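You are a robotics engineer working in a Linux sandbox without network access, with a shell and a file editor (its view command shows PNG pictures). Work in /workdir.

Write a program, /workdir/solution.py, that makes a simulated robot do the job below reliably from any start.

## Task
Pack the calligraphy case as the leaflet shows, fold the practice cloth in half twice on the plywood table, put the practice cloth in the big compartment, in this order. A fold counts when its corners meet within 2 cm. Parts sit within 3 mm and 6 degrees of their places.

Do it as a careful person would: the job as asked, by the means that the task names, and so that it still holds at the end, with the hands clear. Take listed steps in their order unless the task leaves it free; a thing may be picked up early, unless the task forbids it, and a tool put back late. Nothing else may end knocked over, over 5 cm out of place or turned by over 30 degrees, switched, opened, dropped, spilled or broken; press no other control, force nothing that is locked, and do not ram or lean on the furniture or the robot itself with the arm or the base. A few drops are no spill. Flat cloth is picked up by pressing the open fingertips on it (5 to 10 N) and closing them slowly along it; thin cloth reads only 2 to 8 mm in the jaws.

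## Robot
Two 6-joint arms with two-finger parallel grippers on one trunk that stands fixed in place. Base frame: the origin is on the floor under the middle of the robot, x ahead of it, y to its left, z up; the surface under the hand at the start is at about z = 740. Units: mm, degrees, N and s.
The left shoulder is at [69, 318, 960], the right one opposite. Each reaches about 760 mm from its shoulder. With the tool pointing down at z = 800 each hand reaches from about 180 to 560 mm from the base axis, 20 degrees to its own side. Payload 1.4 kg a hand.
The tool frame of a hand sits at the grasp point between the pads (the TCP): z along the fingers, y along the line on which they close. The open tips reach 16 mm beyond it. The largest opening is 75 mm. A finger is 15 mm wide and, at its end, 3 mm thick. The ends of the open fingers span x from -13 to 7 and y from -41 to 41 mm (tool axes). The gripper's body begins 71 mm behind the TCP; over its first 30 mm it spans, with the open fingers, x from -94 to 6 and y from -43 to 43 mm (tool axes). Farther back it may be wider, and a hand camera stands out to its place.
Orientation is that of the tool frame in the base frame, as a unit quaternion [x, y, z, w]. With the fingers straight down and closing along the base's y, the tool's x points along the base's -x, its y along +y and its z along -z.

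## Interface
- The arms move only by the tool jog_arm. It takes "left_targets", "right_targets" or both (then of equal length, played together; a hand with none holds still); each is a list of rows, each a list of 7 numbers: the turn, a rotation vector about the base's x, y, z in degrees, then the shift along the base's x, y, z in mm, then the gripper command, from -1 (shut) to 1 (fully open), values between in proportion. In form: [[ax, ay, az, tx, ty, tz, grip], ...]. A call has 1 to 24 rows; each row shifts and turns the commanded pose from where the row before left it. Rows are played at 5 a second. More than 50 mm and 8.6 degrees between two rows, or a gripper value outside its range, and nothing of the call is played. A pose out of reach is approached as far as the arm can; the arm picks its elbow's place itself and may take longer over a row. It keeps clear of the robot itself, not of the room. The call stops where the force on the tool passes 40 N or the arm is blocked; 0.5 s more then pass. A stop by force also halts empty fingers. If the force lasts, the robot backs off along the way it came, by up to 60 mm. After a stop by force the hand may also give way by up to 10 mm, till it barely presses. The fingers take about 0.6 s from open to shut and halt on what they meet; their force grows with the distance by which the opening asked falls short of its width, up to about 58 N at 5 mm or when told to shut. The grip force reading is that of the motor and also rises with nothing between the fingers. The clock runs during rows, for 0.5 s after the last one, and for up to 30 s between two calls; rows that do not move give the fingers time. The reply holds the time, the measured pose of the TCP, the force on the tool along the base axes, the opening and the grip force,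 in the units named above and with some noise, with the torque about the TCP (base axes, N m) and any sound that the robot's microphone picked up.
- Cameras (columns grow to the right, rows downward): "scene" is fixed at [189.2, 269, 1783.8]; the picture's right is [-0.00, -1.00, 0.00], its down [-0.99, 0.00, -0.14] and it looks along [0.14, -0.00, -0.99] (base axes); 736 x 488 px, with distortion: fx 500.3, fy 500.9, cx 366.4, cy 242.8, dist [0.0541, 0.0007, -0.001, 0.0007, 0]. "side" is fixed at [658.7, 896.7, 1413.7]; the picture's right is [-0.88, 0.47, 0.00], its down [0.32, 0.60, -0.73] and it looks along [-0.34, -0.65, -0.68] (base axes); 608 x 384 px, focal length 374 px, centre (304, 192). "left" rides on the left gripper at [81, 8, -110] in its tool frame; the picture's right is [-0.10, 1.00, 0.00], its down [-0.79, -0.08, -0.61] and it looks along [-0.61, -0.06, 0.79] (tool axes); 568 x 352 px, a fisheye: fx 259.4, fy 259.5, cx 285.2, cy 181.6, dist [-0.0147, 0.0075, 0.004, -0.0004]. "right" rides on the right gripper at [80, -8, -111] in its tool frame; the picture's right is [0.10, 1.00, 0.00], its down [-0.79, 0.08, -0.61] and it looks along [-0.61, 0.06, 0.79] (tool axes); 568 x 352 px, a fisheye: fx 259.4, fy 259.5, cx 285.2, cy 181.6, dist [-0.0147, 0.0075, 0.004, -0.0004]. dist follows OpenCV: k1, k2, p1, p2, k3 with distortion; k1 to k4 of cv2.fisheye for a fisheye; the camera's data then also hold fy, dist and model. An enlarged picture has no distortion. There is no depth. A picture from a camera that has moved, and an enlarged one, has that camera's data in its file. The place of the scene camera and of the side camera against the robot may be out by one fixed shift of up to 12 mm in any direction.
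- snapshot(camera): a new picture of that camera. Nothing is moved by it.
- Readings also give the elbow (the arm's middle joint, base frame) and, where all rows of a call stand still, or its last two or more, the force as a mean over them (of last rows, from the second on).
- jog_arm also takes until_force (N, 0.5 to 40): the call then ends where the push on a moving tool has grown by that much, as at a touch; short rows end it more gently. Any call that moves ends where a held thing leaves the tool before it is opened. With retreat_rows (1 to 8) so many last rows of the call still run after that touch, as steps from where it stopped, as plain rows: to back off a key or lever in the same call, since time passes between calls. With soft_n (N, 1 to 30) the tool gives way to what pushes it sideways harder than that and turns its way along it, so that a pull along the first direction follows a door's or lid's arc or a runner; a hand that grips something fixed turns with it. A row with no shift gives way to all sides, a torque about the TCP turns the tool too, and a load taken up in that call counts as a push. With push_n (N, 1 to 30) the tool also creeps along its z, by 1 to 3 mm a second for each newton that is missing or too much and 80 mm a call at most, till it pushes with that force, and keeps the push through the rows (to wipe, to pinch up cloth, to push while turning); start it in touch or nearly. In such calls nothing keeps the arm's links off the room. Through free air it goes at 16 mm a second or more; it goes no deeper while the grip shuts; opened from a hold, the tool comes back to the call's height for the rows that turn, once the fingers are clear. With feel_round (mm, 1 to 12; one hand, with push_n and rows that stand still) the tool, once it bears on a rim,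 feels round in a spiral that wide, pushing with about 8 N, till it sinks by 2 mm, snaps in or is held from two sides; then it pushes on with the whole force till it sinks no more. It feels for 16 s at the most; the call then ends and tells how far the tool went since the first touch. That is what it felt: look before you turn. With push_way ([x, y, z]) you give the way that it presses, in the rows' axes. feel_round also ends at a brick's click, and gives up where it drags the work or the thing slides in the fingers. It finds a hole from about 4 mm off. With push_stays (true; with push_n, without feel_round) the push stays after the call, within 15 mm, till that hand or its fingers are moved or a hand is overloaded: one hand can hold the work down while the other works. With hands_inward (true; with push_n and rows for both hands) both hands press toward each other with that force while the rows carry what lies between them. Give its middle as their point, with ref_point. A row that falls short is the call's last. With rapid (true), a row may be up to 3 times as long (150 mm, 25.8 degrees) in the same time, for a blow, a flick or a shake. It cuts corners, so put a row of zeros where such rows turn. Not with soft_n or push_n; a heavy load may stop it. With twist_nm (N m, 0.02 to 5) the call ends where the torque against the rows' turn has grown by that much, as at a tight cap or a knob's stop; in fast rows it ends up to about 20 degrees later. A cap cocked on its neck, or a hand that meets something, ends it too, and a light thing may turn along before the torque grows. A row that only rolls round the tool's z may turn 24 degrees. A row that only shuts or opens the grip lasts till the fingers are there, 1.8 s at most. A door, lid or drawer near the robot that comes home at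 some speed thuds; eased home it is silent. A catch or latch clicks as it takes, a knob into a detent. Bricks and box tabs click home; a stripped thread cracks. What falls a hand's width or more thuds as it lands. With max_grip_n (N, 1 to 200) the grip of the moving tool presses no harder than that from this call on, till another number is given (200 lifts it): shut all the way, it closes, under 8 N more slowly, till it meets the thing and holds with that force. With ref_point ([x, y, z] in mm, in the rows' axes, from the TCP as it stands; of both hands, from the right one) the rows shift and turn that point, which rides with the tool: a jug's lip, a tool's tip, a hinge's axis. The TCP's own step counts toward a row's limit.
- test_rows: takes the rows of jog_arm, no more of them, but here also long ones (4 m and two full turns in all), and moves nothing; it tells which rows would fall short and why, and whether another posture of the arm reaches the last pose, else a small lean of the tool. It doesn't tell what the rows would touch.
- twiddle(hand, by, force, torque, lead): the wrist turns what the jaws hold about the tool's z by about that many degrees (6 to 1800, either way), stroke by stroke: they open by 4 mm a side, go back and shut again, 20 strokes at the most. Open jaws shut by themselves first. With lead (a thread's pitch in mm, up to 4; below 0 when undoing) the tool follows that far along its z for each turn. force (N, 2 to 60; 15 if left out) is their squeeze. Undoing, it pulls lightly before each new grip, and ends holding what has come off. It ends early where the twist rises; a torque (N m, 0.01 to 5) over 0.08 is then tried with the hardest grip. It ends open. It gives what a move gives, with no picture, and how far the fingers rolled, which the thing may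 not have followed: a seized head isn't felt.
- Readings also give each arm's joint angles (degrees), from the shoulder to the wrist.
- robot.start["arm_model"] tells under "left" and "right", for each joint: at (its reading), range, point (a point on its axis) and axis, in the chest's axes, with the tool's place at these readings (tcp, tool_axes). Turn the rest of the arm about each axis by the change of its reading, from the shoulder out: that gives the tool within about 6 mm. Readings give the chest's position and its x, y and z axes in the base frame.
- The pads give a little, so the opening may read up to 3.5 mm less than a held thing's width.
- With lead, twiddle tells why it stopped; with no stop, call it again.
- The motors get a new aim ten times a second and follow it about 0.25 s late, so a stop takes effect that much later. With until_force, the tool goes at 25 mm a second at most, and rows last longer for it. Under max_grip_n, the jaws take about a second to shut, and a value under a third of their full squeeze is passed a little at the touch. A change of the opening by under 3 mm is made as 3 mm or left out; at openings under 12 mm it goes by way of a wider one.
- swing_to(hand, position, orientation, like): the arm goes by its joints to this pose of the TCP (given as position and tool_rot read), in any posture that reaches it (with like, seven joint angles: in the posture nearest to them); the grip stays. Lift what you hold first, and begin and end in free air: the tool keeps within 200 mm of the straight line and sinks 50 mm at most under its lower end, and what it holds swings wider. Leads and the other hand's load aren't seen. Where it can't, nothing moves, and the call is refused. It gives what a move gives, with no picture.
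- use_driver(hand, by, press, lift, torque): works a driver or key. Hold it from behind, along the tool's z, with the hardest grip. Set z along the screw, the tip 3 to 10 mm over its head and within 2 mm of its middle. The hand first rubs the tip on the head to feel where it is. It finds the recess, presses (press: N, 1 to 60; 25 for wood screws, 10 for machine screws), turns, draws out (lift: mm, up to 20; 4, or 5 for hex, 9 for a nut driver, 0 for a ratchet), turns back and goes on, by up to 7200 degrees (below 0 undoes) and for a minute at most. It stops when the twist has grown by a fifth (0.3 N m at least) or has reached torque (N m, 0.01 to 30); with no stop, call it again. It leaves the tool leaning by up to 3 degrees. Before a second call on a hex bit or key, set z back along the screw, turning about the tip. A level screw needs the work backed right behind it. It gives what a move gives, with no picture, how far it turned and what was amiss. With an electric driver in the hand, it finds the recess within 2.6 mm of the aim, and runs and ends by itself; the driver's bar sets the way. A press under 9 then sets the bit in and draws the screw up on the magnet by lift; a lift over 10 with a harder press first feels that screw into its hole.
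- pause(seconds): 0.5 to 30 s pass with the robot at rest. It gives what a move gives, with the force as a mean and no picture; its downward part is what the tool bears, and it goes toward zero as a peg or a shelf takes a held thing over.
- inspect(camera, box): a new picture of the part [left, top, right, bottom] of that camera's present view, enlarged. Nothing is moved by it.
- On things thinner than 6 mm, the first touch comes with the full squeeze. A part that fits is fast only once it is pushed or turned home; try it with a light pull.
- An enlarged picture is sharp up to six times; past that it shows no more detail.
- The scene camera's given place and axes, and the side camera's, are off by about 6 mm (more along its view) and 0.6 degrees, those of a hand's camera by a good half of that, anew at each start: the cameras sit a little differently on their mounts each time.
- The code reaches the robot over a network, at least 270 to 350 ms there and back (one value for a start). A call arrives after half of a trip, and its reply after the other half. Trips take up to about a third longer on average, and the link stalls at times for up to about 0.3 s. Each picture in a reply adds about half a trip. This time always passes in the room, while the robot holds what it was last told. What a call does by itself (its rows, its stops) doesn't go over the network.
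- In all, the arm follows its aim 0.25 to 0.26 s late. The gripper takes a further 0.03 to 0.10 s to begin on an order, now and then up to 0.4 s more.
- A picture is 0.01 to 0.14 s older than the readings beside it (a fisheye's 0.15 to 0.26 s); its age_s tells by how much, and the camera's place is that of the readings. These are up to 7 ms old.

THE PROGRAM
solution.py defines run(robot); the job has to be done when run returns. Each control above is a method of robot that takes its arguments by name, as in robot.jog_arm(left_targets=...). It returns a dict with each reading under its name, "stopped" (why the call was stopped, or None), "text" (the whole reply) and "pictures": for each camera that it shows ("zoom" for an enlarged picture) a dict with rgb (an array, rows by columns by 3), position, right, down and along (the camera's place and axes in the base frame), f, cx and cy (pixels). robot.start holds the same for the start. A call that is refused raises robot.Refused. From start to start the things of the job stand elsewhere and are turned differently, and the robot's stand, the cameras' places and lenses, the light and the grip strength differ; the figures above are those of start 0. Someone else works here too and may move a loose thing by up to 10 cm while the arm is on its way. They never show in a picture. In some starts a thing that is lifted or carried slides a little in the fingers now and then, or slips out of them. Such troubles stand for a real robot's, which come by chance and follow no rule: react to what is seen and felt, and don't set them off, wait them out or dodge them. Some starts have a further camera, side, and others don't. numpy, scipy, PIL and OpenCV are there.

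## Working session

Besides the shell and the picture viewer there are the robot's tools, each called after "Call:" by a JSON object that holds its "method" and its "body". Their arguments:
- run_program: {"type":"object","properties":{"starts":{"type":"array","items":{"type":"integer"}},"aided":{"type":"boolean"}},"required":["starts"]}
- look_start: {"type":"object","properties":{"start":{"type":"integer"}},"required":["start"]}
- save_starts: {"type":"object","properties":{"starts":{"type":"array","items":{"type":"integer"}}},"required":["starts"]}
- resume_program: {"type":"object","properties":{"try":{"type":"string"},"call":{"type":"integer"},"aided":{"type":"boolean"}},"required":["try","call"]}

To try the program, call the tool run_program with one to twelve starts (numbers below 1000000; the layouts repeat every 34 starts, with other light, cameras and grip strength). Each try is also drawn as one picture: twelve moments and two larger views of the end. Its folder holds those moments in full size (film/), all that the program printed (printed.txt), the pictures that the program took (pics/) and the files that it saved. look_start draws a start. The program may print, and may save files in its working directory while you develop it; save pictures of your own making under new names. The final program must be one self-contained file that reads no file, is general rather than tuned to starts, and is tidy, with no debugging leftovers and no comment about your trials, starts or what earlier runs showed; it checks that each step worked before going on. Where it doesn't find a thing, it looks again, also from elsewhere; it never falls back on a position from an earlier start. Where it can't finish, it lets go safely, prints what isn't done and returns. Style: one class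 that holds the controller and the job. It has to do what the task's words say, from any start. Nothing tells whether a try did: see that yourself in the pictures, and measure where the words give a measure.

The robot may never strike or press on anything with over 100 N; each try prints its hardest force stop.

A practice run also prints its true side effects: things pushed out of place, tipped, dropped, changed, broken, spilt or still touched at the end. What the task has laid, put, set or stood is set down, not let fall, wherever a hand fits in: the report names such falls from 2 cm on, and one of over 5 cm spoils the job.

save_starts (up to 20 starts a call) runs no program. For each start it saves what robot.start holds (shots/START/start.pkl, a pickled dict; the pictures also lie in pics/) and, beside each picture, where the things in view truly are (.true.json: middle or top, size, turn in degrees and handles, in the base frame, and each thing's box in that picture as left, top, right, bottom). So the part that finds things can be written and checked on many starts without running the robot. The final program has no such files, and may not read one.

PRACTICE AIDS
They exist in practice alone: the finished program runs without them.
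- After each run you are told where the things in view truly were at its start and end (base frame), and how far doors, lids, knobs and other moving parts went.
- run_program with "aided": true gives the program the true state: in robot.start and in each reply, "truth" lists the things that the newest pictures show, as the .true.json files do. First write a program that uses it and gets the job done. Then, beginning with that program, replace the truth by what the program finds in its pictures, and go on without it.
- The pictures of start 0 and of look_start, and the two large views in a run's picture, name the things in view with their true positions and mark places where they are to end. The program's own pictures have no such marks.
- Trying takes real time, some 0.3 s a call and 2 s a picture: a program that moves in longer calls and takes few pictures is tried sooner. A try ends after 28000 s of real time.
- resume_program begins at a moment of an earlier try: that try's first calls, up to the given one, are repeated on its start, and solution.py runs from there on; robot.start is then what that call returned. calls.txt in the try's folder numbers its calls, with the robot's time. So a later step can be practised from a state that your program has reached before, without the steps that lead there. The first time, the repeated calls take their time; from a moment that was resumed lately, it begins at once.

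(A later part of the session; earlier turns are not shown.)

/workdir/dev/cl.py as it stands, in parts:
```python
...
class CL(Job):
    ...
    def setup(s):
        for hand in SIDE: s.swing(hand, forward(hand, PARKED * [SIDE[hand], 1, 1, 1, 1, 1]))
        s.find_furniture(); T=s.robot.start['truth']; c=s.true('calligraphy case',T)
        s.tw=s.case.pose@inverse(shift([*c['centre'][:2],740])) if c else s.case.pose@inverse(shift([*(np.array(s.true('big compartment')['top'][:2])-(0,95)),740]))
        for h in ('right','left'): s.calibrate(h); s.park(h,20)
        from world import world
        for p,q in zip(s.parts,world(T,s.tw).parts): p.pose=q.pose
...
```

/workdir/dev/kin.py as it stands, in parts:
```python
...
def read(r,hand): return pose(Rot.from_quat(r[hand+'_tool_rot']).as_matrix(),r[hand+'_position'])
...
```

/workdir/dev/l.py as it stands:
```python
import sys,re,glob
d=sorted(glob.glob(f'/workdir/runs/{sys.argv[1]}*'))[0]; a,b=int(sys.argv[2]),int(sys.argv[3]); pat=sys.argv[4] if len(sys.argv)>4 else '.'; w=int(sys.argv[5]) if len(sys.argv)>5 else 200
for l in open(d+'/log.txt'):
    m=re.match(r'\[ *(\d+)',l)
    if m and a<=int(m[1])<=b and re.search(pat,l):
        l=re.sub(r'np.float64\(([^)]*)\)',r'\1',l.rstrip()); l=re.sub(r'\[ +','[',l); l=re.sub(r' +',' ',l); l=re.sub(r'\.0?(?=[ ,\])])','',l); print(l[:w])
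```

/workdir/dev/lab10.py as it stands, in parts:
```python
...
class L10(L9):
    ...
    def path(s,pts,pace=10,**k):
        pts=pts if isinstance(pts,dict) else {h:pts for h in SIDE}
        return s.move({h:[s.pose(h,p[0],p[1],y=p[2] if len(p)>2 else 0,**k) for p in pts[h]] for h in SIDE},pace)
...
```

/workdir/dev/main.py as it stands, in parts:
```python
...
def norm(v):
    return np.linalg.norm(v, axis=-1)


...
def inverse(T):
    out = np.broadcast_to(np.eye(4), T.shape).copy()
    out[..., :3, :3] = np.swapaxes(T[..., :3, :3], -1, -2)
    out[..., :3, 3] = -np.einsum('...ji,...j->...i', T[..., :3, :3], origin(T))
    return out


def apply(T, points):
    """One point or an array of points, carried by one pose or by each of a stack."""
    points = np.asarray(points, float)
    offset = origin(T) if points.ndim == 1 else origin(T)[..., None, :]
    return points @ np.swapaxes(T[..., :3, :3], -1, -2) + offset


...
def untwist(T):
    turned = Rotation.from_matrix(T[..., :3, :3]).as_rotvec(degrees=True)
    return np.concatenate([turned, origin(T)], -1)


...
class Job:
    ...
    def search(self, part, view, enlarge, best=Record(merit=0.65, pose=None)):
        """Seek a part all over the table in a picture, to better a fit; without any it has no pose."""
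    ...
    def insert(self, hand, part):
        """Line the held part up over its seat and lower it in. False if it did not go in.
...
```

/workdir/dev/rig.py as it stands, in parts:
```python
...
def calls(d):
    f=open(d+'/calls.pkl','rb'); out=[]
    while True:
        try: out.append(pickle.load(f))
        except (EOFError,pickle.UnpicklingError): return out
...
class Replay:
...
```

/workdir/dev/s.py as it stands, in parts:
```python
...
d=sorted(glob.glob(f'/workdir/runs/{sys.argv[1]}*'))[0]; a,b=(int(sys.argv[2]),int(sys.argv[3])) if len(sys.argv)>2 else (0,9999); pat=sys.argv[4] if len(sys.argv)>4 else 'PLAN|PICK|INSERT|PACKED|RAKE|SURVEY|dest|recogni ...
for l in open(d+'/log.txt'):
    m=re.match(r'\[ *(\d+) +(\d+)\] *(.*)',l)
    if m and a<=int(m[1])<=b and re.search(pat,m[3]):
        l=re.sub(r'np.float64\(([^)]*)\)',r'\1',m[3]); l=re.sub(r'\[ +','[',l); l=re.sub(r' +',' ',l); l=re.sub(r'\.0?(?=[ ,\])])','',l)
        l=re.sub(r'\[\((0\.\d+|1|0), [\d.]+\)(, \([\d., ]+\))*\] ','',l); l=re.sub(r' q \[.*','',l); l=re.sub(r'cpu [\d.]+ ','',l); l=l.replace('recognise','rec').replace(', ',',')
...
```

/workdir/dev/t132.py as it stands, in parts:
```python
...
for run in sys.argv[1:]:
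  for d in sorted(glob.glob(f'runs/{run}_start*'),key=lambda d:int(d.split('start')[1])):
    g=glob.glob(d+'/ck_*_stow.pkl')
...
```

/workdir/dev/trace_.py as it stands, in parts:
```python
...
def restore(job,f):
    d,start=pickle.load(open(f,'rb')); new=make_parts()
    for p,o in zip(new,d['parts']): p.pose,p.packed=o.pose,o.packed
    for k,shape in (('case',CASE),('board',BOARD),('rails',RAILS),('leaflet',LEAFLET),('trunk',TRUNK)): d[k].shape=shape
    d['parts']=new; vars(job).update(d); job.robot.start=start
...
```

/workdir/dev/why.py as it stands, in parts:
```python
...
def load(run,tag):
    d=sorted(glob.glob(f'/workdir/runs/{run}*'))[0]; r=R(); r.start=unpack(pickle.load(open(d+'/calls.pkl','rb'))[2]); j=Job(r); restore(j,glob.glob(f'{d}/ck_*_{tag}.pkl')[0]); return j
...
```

View /workdir/runs/059_start290/film.png

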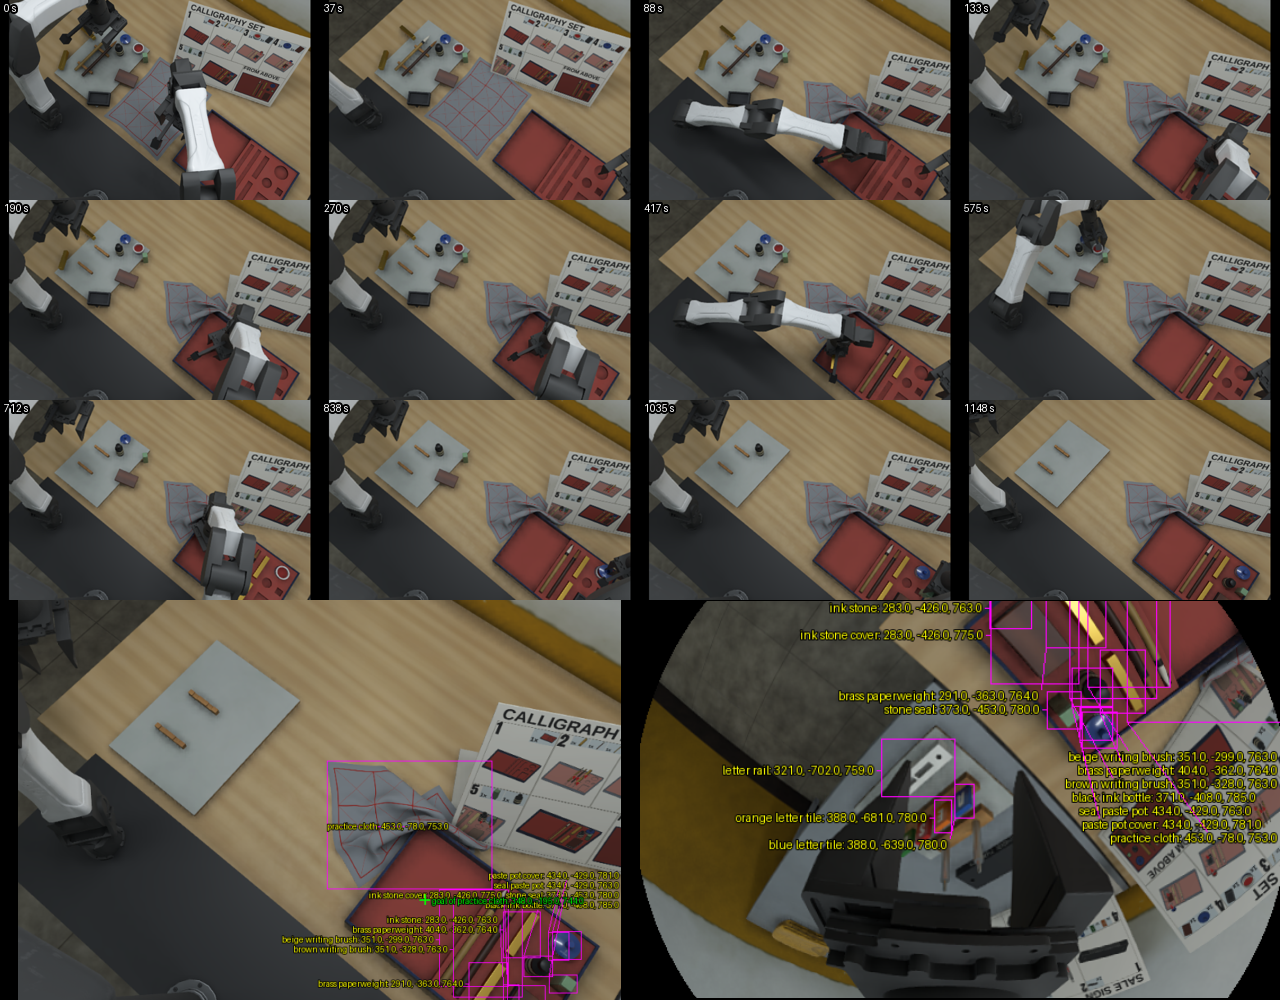

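```bash
cd /workdir && python - <<'EOF'
import sys; sys.path.insert(0,'/workdir/dev')
from cl import *
d='runs/059_start290'; n=-1; last=None
for name,kw,r in calls(d):
    if isinstance(r,str): continue
    n+=1
    if n>70: break
    t={x['name']:x for x in (r.get('truth') or [])}
    cur=(t.get('calligraphy leaflet',{}).get('centre'),t.get('calligraphy leaflet',{}).get('yaw'),t.get('practice cloth',{}).get('centre'))
    if cur!=last: print(n,name,r.get('time_s'),cur,np.round(r.get('left_position',[0])),np.round(r.get('right_position',[0])),np.round(r.get('left_contact_force',[0])))
    last=cur
j=Job(Replay(d)); restore(j,d+'/ck_45_p0.pkl'); print(untwist(j.leaflet.pose),j.table.round())
EOF
python dev/l.py 059_start290 45 62 'move|dest' 150
```

```text
0 start 0.0 ([658.0, -44.0, 873.0], -73.0, [365.0, 70.0, 741.0]) [359. 337. 958.] [268. -37. 959.] [-1.  1.  0.]
2 swing_to 4.5 (None, None, [365.0, 70.0, 741.0]) [130. 571. 986.] [ 133. -578.  992.] [-1. -0. -4.]
56 jog_arm 83.5 ([662.0, -99.0, 873.0], -71.0, [373.0, 43.0, 742.0]) [488. 137. 912.] [ 345. -406. 1000.] [-9.  4. -2.]
57 jog_arm 88.0 ([656.0, -303.0, 873.0], -64.0, [453.0, -77.0, 753.0]) [ 337. -176.  786.] [ 345. -406. 1000.] [-3.  5.  1.]
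69 jog_arm 109.9 (None, None, [453.0, -77.0, 753.0]) [ 308.  388. 1001.] [ 346. -405. 1000.] [6. 2. 3.]
70 jog_arm 113.3 ([656.0, -303.0, 873.0], -64.0, [453.0, -77.0, 753.0]) [ 307.  387. 1001.] [ 342. -186.  794.] [5. 2. 3.]
[  0.     0.    18.   568.26 -79.57 740.  ] [[ 224. -480.]
 [ 416. -548.]
 [ 440. -548.]
 [ 520. -508.]
 [ 588. -472.]
 [ 648. -440.]
 [ 700. -412.]
 [ 832. -340.]
 [ 868. -320.]
 [ 896. -304.]
 [ 896.  212.]
 [ 892.  220.]
 [ 832.  296.]
 [ 736.  416.]
 [ 668.  500.]
 [ 596.  588.]
 [ 540.  656.]
 [ 536.  660.]
 [ 176.  660.]
 [ 152.  656.]
 [ 148.  648.]
 [ 148.  512.]
 [ 172. -252.]]
[45 63] move left to [305.8 391.6 1000.7] err [0.2 -0.3 -0.3] [-0.1 0.1 0.1] lead [0.4 0.8 -0.8 0.6 -0.6 -0.8] gap 75.0
[47 67] move left to [347.5 427.9 811.5] err [-2 -0.1 -3.1] [-0.3 0.4 -0.2] lead [0.1 0.5 0.4 -0.6 -0.5 -0.3] gap 45.0
[48 67] recognise beige brush merit 0.92 [(0.89, 0.35), (0.88, 0.34), (0.83, 0.39)] [360.5 428 764 ] yaw 0.3 lean 0 moved [-1.1 0.1 0 ] true [([363, 4
[49 71] move left to [346.3 428 790.2] err [-1.3 -0.2 -0.8] [-0.1 -0 -0.1] lead [0.2 1 0.3 -0.5 -0.5 -0.5] gap 36.0
[50 72] move left to [346.3 428 776.5] err [-0.6 0.5 -0.1] [-0.1 0.2 0.5] lead [-0.4 0.9 0.7 -0.9 0.6 0.3] gap 36.0
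[54 78] move left to [344.7 428.1 809.9] err [0.7 0.3 1.4] [0.1 -0.3 0.1] lead [-0 -1 -1.1 0.7 0 -0 ] gap 10.5
[55 78] dest [0 95 10] yaw -30 lean 0 False
[57 88] move left to [334.2 -188.8 786.1] err [-3.4 -1.7 1.6] [-0.2 -0.2 -0.1] lead [0.1 1.6 -0.8 -0.1 0.6 0.4] gap 10.5
[59 91] move left to [334.2 -188.6 767.7] err [2.2 -2.9 7.2] [-0.9 -0.6 0.1] lead [-0.4 1.7 0.2 -0.2 0.7 0.7] gap 10.5
[60 93] move left to [334.2 -188.6 767.7] err [0.4 -0.9 4.8] [-0.4 -0.2 0.1] lead [-0.3 1.7 0 -0.5 0.7 0.5] gap 10.5
[61 95] move left to [334.2 -188.6 759.2] err [0.9 -1.8 4.7] [-0.6 -0.3 -0.1] lead [-0 2 -0.3 -0.1 -0.5 -0.6] gap 10.5
[62 96] move left to [334.2 -188.6 757.7] err [1.7 -1.7 4.5] [-0.5 -0.4 0.4] lead [-0.1 1.6 -0.7 0.6 0.5 0.3] gap 10.5
```

View /workdir/view/a.png

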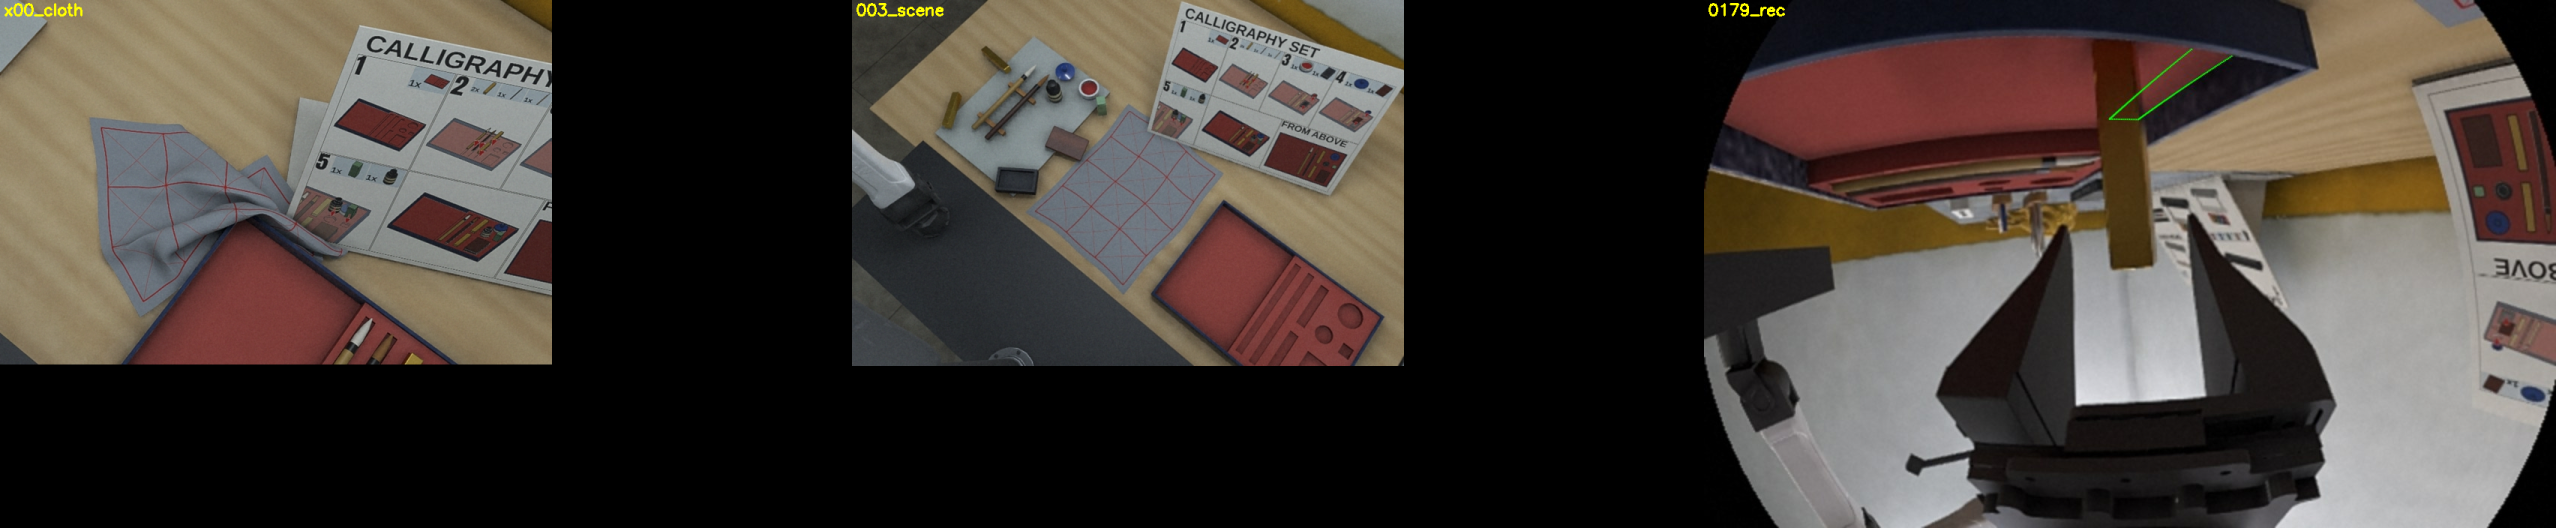

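```bash
cd /workdir && cat > dev/t136.py <<'EOF'
import sys; sys.path.insert(0,'/workdir/dev')
from cl import *
import glob,re,ast
rows={}
for run in sys.argv[1:]:
  for d in sorted(glob.glob(f'runs/{run}_start*')):
    ck=sorted(glob.glob(d+'/ck_*.pkl'),key=lambda f:int(f.split('ck_')[1].split('_')[0])); C=pickle.load(open(ck[-1],'rb'))[0]['case'].pose
    T0=calls(d)[0][2].get('truth') or []; c=[x for x in T0 if x['name']=='big compartment']; c=np.array([*(np.array(c[0]['top'][:2])-(0,95)),740])
    L=open(d+'/log.txt').read().split('\n')
    for i,l in enumerate(L):
        if 'INSERT' in l and 'True' in l:
            r=[m for m in L[i:i+12] if 'recognise' in m]
            if not r: continue
            r=r[0].replace('np.float64',''); name=re.search(r'recognise (.*) merit',r)[1]
            est=np.array([float(v) for v in re.search(r'\] \[ *([-\d. ]+)\] yaw',r)[1].split()]); tr=ast.literal_eval(r.split('true ')[1])
            t=min(tr,key=lambda t:norm(np.array(t[0])-est)); e=apply(inverse(C),est); t=np.array(t[0])-c
            rows.setdefault(name.replace('beige ','').replace('brown ',''),[]).append((e,t,d[-3:]))
for k,v in rows.items():
    D=np.array([e-t for e,t,_ in v]); print(k,len(v),'mean',D.mean(0).round(1),'sd',D.std(0).round(1),'max',np.abs(D).max(0).round(1))
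    if k=='brush': print('  x est/true',[(round(float(e[0]),1),int(t[0])) for e,t,_ in v])
print([x for x in calls('runs/059_start290')[0][2]['truth'] if 'leaflet' in x['name']])
EOF
python dev/t136.py 059
```

```text
brush 23 mean [-1.8  0.   0.2] sd [0.6 0.6 0.6] max [3.2 1.  2. ]
  x est/true [(-0.4, 1), (0.2, 1), (-0.2, 2), (1.2, 3), (-0.1, 2), (-1.1, 1), (-2.0, 0), (-0.0, 2), (-0.6, 1), (0.3, 1), (0.8, 4), (1.6, 4), (1.9, 4), (0.8, 3), (-0.2, 2), (3.9, 5), (0.3, 2), (2.2, 4), (1.2, 3), (-0.3, 2), (1.3, 3), (0.5, 3), (-4.6, -4)]
paperweight 14 mean [ 0.6 -0.3  0.6] sd [0.8 0.5 1.1] max [2.8 1.1 3.2]
paste pot 6 mean [0.  0.3 0.1] sd [0.5 0.3 0. ] max [0.8 0.9 0.1]
ink stone 6 mean [0.  0.  0.3] sd [0.3 0.3 0.1] max [0.4 0.4 0.5]
pot cover 7 mean [-0.4 -0.6  1.9] sd [0.7 1.3 2.3] max [2.2 3.6 7.6]
stone cover 4 mean [ 0.8  0.2 -0.9] sd [0.5 0.3 0.2] max [1.5 0.5 1.1]
seal 4 mean [0.1 0.1 0.1] sd [0.4 0.4 0.1] max [0.6 0.5 0.1]
ink bottle 4 mean [0.2 0.2 0. ] sd [0.1 0.2 0. ] max [0.5 0.4 0. ]
[{'name': 'calligraphy leaflet', 'centre': [658.0, -44.0, 873.0], 'size': [420.0, 193.0, 265.0], 'yaw': -73.0, 'tilt': 0, 'foot_top_z': [740.0, 1005.0]}]
```

```bash
cd /workdir; wc -l src/*; cat src/60_parts*
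```

```text
   190 src/10_geometry.py
   293 src/20_vision.py
   198 src/30_things.py
    60 src/35_ground.py
   336 src/37_search.py
   187 src/38_cloth_model.py
   381 src/40_control.py
    78 src/50_find.py
   408 src/60_parts.py
   346 src/70_cloth.py
    34 src/90_run.py
  2511 total

    # -------------------------------------------------------------------------------- planning moves

    def seats(self, part):
        """Every pose in which the part would be packed."""
        base = self.case.pose if part.base is None else squared(part.base.pose, UP)
        packed = [other for other in self.parts if other.packed and other.name == part.name]
        spins = turn(Z, np.arange(0, 360, 360 / (part.symmetry or 12)))
        return np.array([base @ seat @ spin for seat in part.seats for spin in spins
                         if all(norm(origin(base @ seat) - origin(o.pose)) > 20
                                for o in packed if o is not part)])

    def misfit(self, part, pose):
        """The seat nearest to a pose, how far the pose is beside it at most, and how far above."""
        seats = self.seats(part)
        if not part.symmetry:
            seats = seats[:1] @ turn(Z, heading((inverse(seats[0]) @ pose)[:3, 0]))
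        points = part.shape.points[part.shape.points[:, 2] < 12 - part.height / 2 + 0.1]
        off = apply(pose, points) - apply(seats, points)
        k = norm(off).max(1).argmin()
        return Record(seat=seats[k], beside=norm(off[k, :, :2]).max(), above=off[k, :, 2].max())

    def stops(self, part, field):
        """Free, level places where the part can be set down on its way, and what each costs."""
        floors = [(self.case.pose @ shift(COMPARTMENT + (x, y, 0)), 0)
                  for x in (-65, 0, 65) for y in (-35, 0, 40)]
        if len(part.stances) > 1:
            floors += [(self.board.pose @ shift((x, y, BOARD_TOP)), 5)
                       for x, y in ((-110, -60), (-20, -60), (70, -60), (110, 40))]
        poses, costs = [], []
        for floor, cost in floors:
            for number, stance in enumerate(part.stances):
                depth = apply(stance, part.shape.points)[:, 2].min()
                for yaw in range(0, 360, 30):
                    poses.append(floor @ turn(Z, yaw) @ lift(-depth) @ stance)
                    costs.append(cost + 5 * number)
        poses = np.array(poses)
        free = headroom(widened(field, 8), apply(poses, part.skin[::3])).min(1) > -1
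        return poses[free], np.array(costs, float)[free]

    def strain(self, hand, T, spans, field):
        """What it costs to open or close the fingers at tool poses; infinite where it cannot be."""
        tilt = angle_between(T[..., :3, 2], -UP)
        spans = np.broadcast_to(np.ceil(spans), tilt.shape)
        margin, room, cramped = np.full((3, *tilt.shape), -1.0)
        near = (tilt < 66) & (spans < 67)
        margin[near] = np.minimum(self.reach_margin(hand, T[near]),
                                  self.reach_margin(hand, lift(14) @ T[near]))
        for span in np.unique(spans[margin > 2]):
            points, keep_off = hand_points(span, 10)
            chosen = np.argwhere((margin > 2) & (spans == span))
            for chunk in np.array_split(chosen, 1 + len(chosen) // 2000):
                index = tuple(chunk.T)
                placed = apply(T[index], points)
                room[index] = (headroom(field, placed) - keep_off).min(1)
                cramped[index] = np.maximum(0, 195 - placed[..., 0].min(1))
        cost = 0.1 + (tilt / 12) ** 2 + np.maximum(0, 10 - margin) + 2 * np.maximum(0, 2 - room)
        return np.where(room > 0, cost + cramped / 2, np.inf)

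    def ways_askew(self, part, hand, onward, field):
        """A few ways to take a part that no square grasp suits, with their costs."""
        ways = []
        for grasp, cost in zip(part.grasps, onward):
            T = part.pose @ grasp.pose
            if np.isfinite(cost) and T[2, 2] < -0.5 and abs(T[2, 1]) < 0.5:
                poses, costs = askew(part, grasp)
                costs = costs + cost + self.strain(hand, poses, grasp.width, field)
                ways += [(c, pose, grasp) for c, pose in zip(costs, poses) if np.isfinite(c)]
        found = []
        for cost, pose, grasp in sorted(ways, key=lambda way: way[0]):
            entry = straddled(part, grasp, pose)
            if entry and np.isfinite(self.strain(hand, part.pose @ entry.pose[None], entry.span, field)):
                found.append(Record(cost=cost, hand=hand, grasp=grasp, entry=entry))
            if len(found) == 30:
                break
        return found

    def plan(self, part):
        """The first grasp on the cheapest way to the part's seat, by way of stops; None without one."""
        part.pose, field = in_stance(part), self.obstacles(part)
        stops, tolls = self.stops(part, field)
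        seats = lift(part.drop) @ self.seats(part)
        poses = np.concatenate([stops, seats, part.pose[None]])
        holds, spans, prices = (np.array([getattr(grasp, key) for grasp in part.grasps])
                                for key in ('pose', 'span', 'cost'))
        strains = {hand: self.strain(hand, poses[:, None] @ holds, spans, field) + prices
                   for hand in SIDE}
        strains['left'][len(stops):-1] = np.inf
        strains['right'][len(stops):-1] *= np.where(prices < 10, 4, np.inf)
        to_go = np.r_[np.full(len(stops), np.inf), np.zeros(len(seats))]
        for _ in range(4):
            onward = {hand: (strain[:-1] + to_go[:, None]).min(0) for hand, strain in strains.items()}
            totals = np.array([strains[hand] + onward[hand] for hand in SIDE])
            to_go[:len(stops)] = totals[:, :len(stops)].min((0, 2)) + tolls + 25
        ways = [Record(cost=cost, hand=hand, grasp=grasp, entry=grasp)
                for hand, costs in zip(SIDE, totals[:, -1])
                for grasp, cost in zip(part.grasps, costs) if np.isfinite(cost)]
        if len(ways) < 3:
            for hand in SIDE:
                ways += self.ways_askew(part, hand, onward[hand] + prices + 10, field)
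        for way in sorted(ways, key=lambda way: way.cost + 12 * part.missed.count((way.hand, id(way.grasp))))[:25]:
            T = part.pose @ way.entry.pose
            if self.allowed(way.hand, T, self.approach(way.hand, part, T)):
                return Record(**vars(way), source=part.pose, to_go=to_go, stops=len(stops),
                              places=inverse(self.case.pose) @ poses[:-1])
        return None

    def destination(self, part, plan):
        """The best place for the part as the hand now holds it, and whether that is its seat."""
        places, field = self.case.pose @ plan.places, self.obstacles(part)
        for hold, slack in ((inverse(self.arms[plan.hand].hold), 2.5), (plan.grasp.pose, 0)):
            costs = self.strain(plan.hand, lift(slack) @ places @ hold, plan.grasp.width, field)
            costs[plan.stops:] *= np.inf if plan.hand == 'left' or plan.grasp.cost >= 10 else 4
            costs += np.minimum(plan.to_go, 1000)
            for k in np.argsort(costs)[:np.isfinite(costs).sum()]:
                if self.allowed(plan.hand, places[k] @ hold):
                    return places[k], k >= plan.stops
        return plan.source, False

    def drags(self, part):
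        """Shifts along the table that would bring a part to a freer place, the best first."""
        field, ground = self.obstacles(part), height_field([*self.bodies(part), self.leaflet, self.trunk])
        feet = apply(part.pose, part.skin) * (1, 1, 0)
        feet[:, 2] = 1 + min(-headroom(ground, feet).min(), TABLE + BOARD_TOP)
        holds, spans = (np.array([getattr(grasp, key) for grasp in part.grasps]) for key in ('pose', 'span'))
        found = []
        for length, bearing in zip(*grid((45, 70, 95), range(0, 360, 20))):
            step = apply(turn(Z, bearing), (length, 0, 0))
            if headroom(ground, feet + np.linspace(0.2, 1, 9)[:, None, None] * step).min() > 0:
                goal = settled(part, shift(step) @ squared(part.pose, UP), field)
                cost = min(self.strain(hand, goal @ holds, spans + 6, field).min() for hand in SIDE)
                found.append((min(cost, 99) + length / 30 + norm(origin(goal - self.board.pose)) / 15, step))
        return [step for _, step in sorted(found, key=lambda pair: pair[0])]

    def plan_rake(self, part):
        """A hand and the tool poses with which its shut fingertips drag the part to a freer place."""
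        field, (points, keep_off) = self.obstacles(part), hand_points(0)
        level = squared(part.pose, UP)
        height = apply(level, part.shape.points)[:, 2].max() - level[2, 3]
        top = origin(part.pose) + (height - 3 * part.hollow) * UP
        bearing, tilt, spin = grid(range(0, 360, 20), range(0, 56, 6), range(0, 360, 30))
        tools = turn(Z, bearing) @ turn(Y, -tilt) @ turn(Z, spin) @ DOWN @ lift(-16)
        for step in self.drags(part)[:12]:
            ways, options = shift(top + np.outer((0, 0.5, 1), step))[:, None] @ tools, []
            room = (headroom(field, apply(ways, points)) - keep_off).min((0, 2))
            for hand in SIDE:
                margin = np.minimum(self.reach_margin(hand, ways).min(0), self.reach_margin(hand, lift(15) @ ways[0]))
                cost = (tilt / 12) ** 2 + np.maximum(0, 8 - margin) + np.maximum(0, 8 - room)
                cost += np.maximum(0, 195 - apply(ways[0], points)[..., 0].min(1)) / 2
                options += [(cost[k], hand, ways[:, k]) for k in np.flatnonzero((margin > 2) & (room > 2))]
            for _, hand, way in sorted(options, key=lambda option: option[0])[:30:3]:
                if self.allowed(hand, *way[::-1]):
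                    return hand, way
        raise RuntimeError(f'no hand can reach the {part.name} where it lies')

    def opening(self, T, width, field):
        """The widest gap, of a few, with which the fingers fit round the part at this tool pose."""
        for extra in (24, 18, 14):
            points, keep_off = hand_points(width, extra + 2)
            if width + extra <= 75 and (headroom(field, apply(lift(1.5) @ T, points)) > keep_off).all():
                return width + extra
        return min(width + 10, 75)

    # -------------------------------------------------------------------------------- handling parts

    def take_turn(self, hand):
        self.park('left' if hand == 'right' else 'right', 20)

    def approach(self, hand, part, T):
        """The pose above a grasp from which the fingers go down round the part."""
        above = shift(headroom_needed(part, T) * unit(UP - T[2, 1] * T[:3, 1])) @ T
        return above if self.reach_margin(hand, above) > 1 else lift(14) @ T

    def run_up(self, hand, T, above):
        """A pose about at one above another, from which every joint has some way to go."""
        errors = self.arms[hand].errors
        links, start = true_links(hand, np.array([T, above]), errors)
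        way = np.nan_to_num(start - links)
        way = np.where(way < 0, -1, 1) * np.maximum(np.abs(way), (0.6, 0.6, 0.6, 0.8, 0.8, 1.0))
        return true_pose(hand, links + way, errors)

    def measure_hold(self, hand, view, resting=False):
        """Fit the pose of the held part in the hand. False if it is not seen there.

        A brush's pitch hardly shows, and does not count: it pivots level as it is laid down.
        A paperweight on end shows only its end, which tells nothing.
        """
        arm = self.arms[hand]
        part, tool = arm.held, self.tool(hand)
        others, expected, fits = self.bodies(part), tool @ arm.hold, []
        if part.shape.polished and abs(expected[2, 0]) > 0.7:
            return True
        pitches, loose = (0,) if part.drop or part.shape.polished else (0, 12, -12), 0.02 if part.drop else 1
        for spread, slips in ((0.5, [(0, 0)]), (4, grid(pitches, (0, 1)))):
            for pitch, slide in np.reshape(slips, (2, -1)).T:
                part.pose = tool @ turn(Y, pitch) @ arm.hold
                doubt = doubt_about(part.pose, tool, [0.7, 3 * spread * loose, 0.7, spread, 0.4, spread])
                if resting:
                    floor = doubt_about(part.pose, shift(origin(part.pose)), [99, 99, 99, 99, 99, 0.4])
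                    spreads = [1, (2 + spread) * loose, 1.5, 1 + spread, 0.6, 1 + spread]
                    doubt = doubt_about(part.pose, tool, spreads)
                    doubt = np.linalg.inv(np.linalg.inv(doubt) + np.linalg.inv(floor))
                if slide:
                    steps = project(view, origin(part.pose) + np.array([tool[:3, 0], 0 * UP]))
                    way = steps[0] - steps[1]
                    slid = best_slide(view, [part], 24, others, 4) @ way / (way @ way)
                    part.pose = shift(slid * tool[:3, 0]) @ part.pose
                reaches = [9, 6, 4, 3, 2] if spread > 1 else [5, 3, 2]
                fit = align([view], [part], [unknown(part, doubt, expected)], reaches, others, 3)
                fits.append(Record(edges=fit.share[0] - 0.06 * len(fits[:1]), pose=part.pose))
            if fits[0].edges > 0.8:
                break
        best = max(fits, key=lambda fit: fit.edges)
        part.pose = best.pose if best.edges > 0.4 else expected
        arm.hold = inverse(tool) @ part.pose
        return best.edges > 0.4

    def holds(self, hand, width):
        return width - 5 < self.arms[hand].gap < width + 4

    def pick(self, part, plan):
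        """Take up a part. False if it was not as planned, and the hand is empty."""
        hand, grasp, entry = plan.hand, plan.grasp, plan.entry
        arm, field = self.arms[hand], self.obstacles(part)
        self.take_turn(hand)
        if not self.travel(hand, self.raised(hand, part.pose @ entry.pose, HOVER), max(entry.span + 14, 45)):
            part.missed.append((hand, id(grasp)))
            return False
        self.inspect_part(hand, part)
        if part.pose is None:
            return False
        part.pose = nearest_twin(part, plan.source)
        T, change = part.pose @ entry.pose, untwist(inverse(plan.source) @ part.pose)
        if (norm(change[:3]) > 12 or norm(change[3:]) > 10
                or np.isinf(self.strain(hand, lift(0.7) @ T[None], entry.span, field))):
            return False
        gap, above = self.opening(T, entry.span, field), self.approach(hand, part, T)
        for _ in range(3):
            self.move({hand: [self.run_up(hand, above, lift(10) @ above), above]}, 6,
                      {hand: gap / 37.5 - 1}, learn=True)
            if norm(origin(self.tool(hand) - above)[:2]) < (gap - entry.span) / 6:
                break
        self.move({hand: T}, 6)
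        if self.tool(hand)[2, 3] > T[2, 3] + 1.2:
            self.move({hand: T}, 6)
        if norm(origin(self.tool(hand) - T)) < 5:
            self.set_gap(hand, grasp.width - 1, 3 if entry is grasp else 8)
            self.set_gap(hand, 0, 2)
        rolled = part.shape.polished and (arm.gap > 16.6) != (grasp.width > 17)
        if rolled or not self.holds(hand, grasp.width):
            if self.holds(hand, grasp.width):
                part.pose = part.pose @ turn(X, 90)
            else:
                part.missed.append((hand, id(grasp)))
            self.release(hand, gap)
            self.inspect_part(hand, part, 0.8)
            return False
        hold = inverse(self.tool(hand)) @ part.pose
        hold = squared(hold, np.array([0.0, 1, 0]), hold[:3, :3] @ grasp.pose[:3, 1])
        arm.held, arm.hold = part, shift((0, -apply(hold, origin(grasp.pose))[1], 0)) @ hold
        self.measure_hold(hand, self.look(hand), resting=entry is grasp)
        return True

    def release(self, hand, gap):
        """Open the fingers to a gap and lift the hand clear."""
        arm = self.arms[hand]
        if arm.held:
            arm.held.pose = self.tool(hand) @ arm.hold
        arm.grip, arm.held = max(arm.grip, (arm.gap - 4) / 37.5 - 1), None
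        arm.leads = (arm.leads + LEADS) / 2
        self.set_gap(hand, gap, 4)
        here = self.tool(hand)
        self.move({hand: [self.raised(hand, here, height) for height in (12, HOVER + 10)]}, 10)

    def set_down(self, hand, T):
        """Lower the held part onto a floor, with the tool at this pose."""
        for _ in range(2):
            if not self.move({hand: [self.run_up(hand, lift(7) @ T, lift(17) @ T), lift(7) @ T]}, 7, learn=True):
                return
            if norm(origin(self.tool(hand) - T) - 7 * UP) < 3:
                break
        for depth in (1.5, 3, 5):
            if not self.move({hand: lift(-depth) @ T}, 3) or self.tool(hand)[2, 3] < T[2, 3] + 1:
                return

    def aim(self, hand, part, seat):
        """The turns of shoulder and wrist that put the held part on its pocket's rim, centred.

        Also gives how many mm a degree of each joint moves the part.
        """
        arm = self.arms[hand]
        links = self.links(hand) + np.vstack([np.zeros(6), 0.1 * np.eye(6)])
        poses = inverse(seat) @ true_pose(hand, links, arm.errors) @ arm.hold
        foot = part.height / 2 * UP
        miss = np.c_[apply(poses, -foot) + foot - part.depth * UP,
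                     part.radius * poses[:, 1, 0] if part.symmetry else links[:, 5] - links[0, 5]]
        slope, turns, used = (miss[1:] - miss[0]) / 0.1, np.zeros(6), [1, 3, 4, 5]
        turns[used] = np.linalg.solve(slope[used].T, -miss[0])
        return turns, norm(slope)

    def insert(self, hand, part):
        """Line the held part up over its seat and lower it in. False if it did not go in.

        The joints stick and slip, so the fewer move, the better the aim: the wrist alone lines
        the part up, and the shoulder alone takes it past the rim.
        """
        arm, shoulder_only = self.arms[hand], np.eye(6)[1]
        for _ in range(5):
            seat = self.misfit(part, part.pose).seat
            T = lift(part.depth) @ seat @ inverse(arm.hold)
            if self.reach_margin(hand, T) < 1:
                return False
            links = true_links(hand, T, arm.errors)
            per_mm = shoulder_only * np.degrees(1 / levers(hand, links, origin(arm.hold))[1])
            T = true_pose(hand, links + 6.5 * per_mm, arm.errors)
            path = [self.run_up(hand, T, lift(10) @ T), T]
            for nudge in range(9):
                if not self.move({hand: path}, 5, learn=True):
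                    return False
                view = self.look(hand)
                if not view.placed or not self.measure_hold(hand, view):
                    return False
                turns, reach = self.aim(hand, part, seat)
                wrong = np.abs(turns) * reach > (0.8 if part.drop else 0.4) + 0.04 * nudge
                lost = abs(turns[1] / per_mm[1] + 6.5) > 6
                wrong[1] = False
                if lost or not wrong.any():
                    break
                end = self.links(hand) + turns * wrong
                start = end - np.sign(turns) * wrong * np.maximum(np.abs(turns), 0.6)
                path = true_pose(hand, np.array([start, end]), arm.errors)
            if lost or np.abs(turns * reach)[3:].max() > 1.6:
                continue
            past_rim = true_pose(hand, self.links(hand) + turns * shoulder_only - 2.5 * per_mm, arm.errors)
            if not self.move({hand: [past_rim, lift(part.drop - 2) @ seat @ inverse(arm.hold)]}, 3):
                return False
            self.measure_hold(hand, self.look(hand))
            fit = self.misfit(part, part.pose)
            if fit.above < part.drop + 2.5 and fit.beside < 2.4:
                return True
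        return False

    def carry(self, part, plan):
        """Bring the held part to its seat or to a stop on the way, and let go of it there."""
        hand, arm, width = plan.hand, self.arms[plan.hand], plan.grasp.width
        self.move({hand: [self.raised(hand, self.tool(hand), height) for height in (8, HOVER)]}, 8)
        for _ in range(4):
            if not self.holds(hand, width):
                break
            place, final = self.destination(part, plan)
            hover = self.raised(hand, place @ inverse(arm.hold), HOVER - 10 + final * part.depth)
            if not self.travel(hand, hover):
                continue
            view = self.look(hand)
            if not view.placed:
                self.survey()
                continue
            self.measure_hold(hand, view)
            if self.reach_margin(hand, place @ inverse(arm.hold)) < 1:
                continue
            if not final:
                self.set_down(hand, place @ inverse(arm.hold))
            elif not self.insert(hand, part):
                plan.to_go[plan.stops:] += 40
                self.move({hand: self.raised(hand, self.tool(hand), 20)}, 8)
                continue
            if self.holds(hand, width):
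                self.release(hand, self.opening(self.tool(hand), width, self.obstacles(part)))
                part.pose = self.misfit(part, part.pose).seat if final else part.pose
                self.inspect_part(hand, part)
                return
        if self.holds(hand, width):
            raise RuntimeError(f'the {part.name} could not be set down')
        self.release(hand, 75)
        part.pose = None

    def rake(self, part):
        """Drag a part that is hard to take to a freer place, the shut fingertips in it or pressed on it."""
        hand, way = self.plan_rake(part)
        self.take_turn(hand)
        self.travel(hand, self.raised(hand, way[0], HOVER), 0)
        before = origin(part.pose)
        self.inspect_part(hand, part)
        if part.pose is None or norm(origin(part.pose) - before) > 10:
            return
        way = shift(origin(part.pose) - before) @ way
        self.move({hand: [lift(15) @ way[0], lift(8) @ way[0]]}, 8)
        self.move({hand: way[0]}, 3, press=0 if part.hollow else 7)
        self.move({hand: way[1:]}, 8, press=0 if part.hollow else 7)
        self.move({hand: [self.raised(hand, self.tool(hand), height) for height in (18, HOVER + 15)]}, 8)
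        part.pose, part.missed = shift(origin(way[-1] - way[0])) @ part.pose, []
        self.inspect_part(hand, part)

    def pack(self, part):
        for _ in range(16):
            if part.pose is None:
                self.seek(part)
            fit = self.misfit(part, part.pose)
            part.packed = fit.beside < 2.8 and fit.above < min(3.5, 0.55 * part.depth)
            if part.packed:
                return
            plan = self.plan(part)
            if plan is None or len(part.missed) > 2:
                self.rake(part)
            elif self.pick(part, plan):
                part.missed = []
                self.carry(part, plan)
        raise RuntimeError(f'the {part.name} would not go into its place')
```

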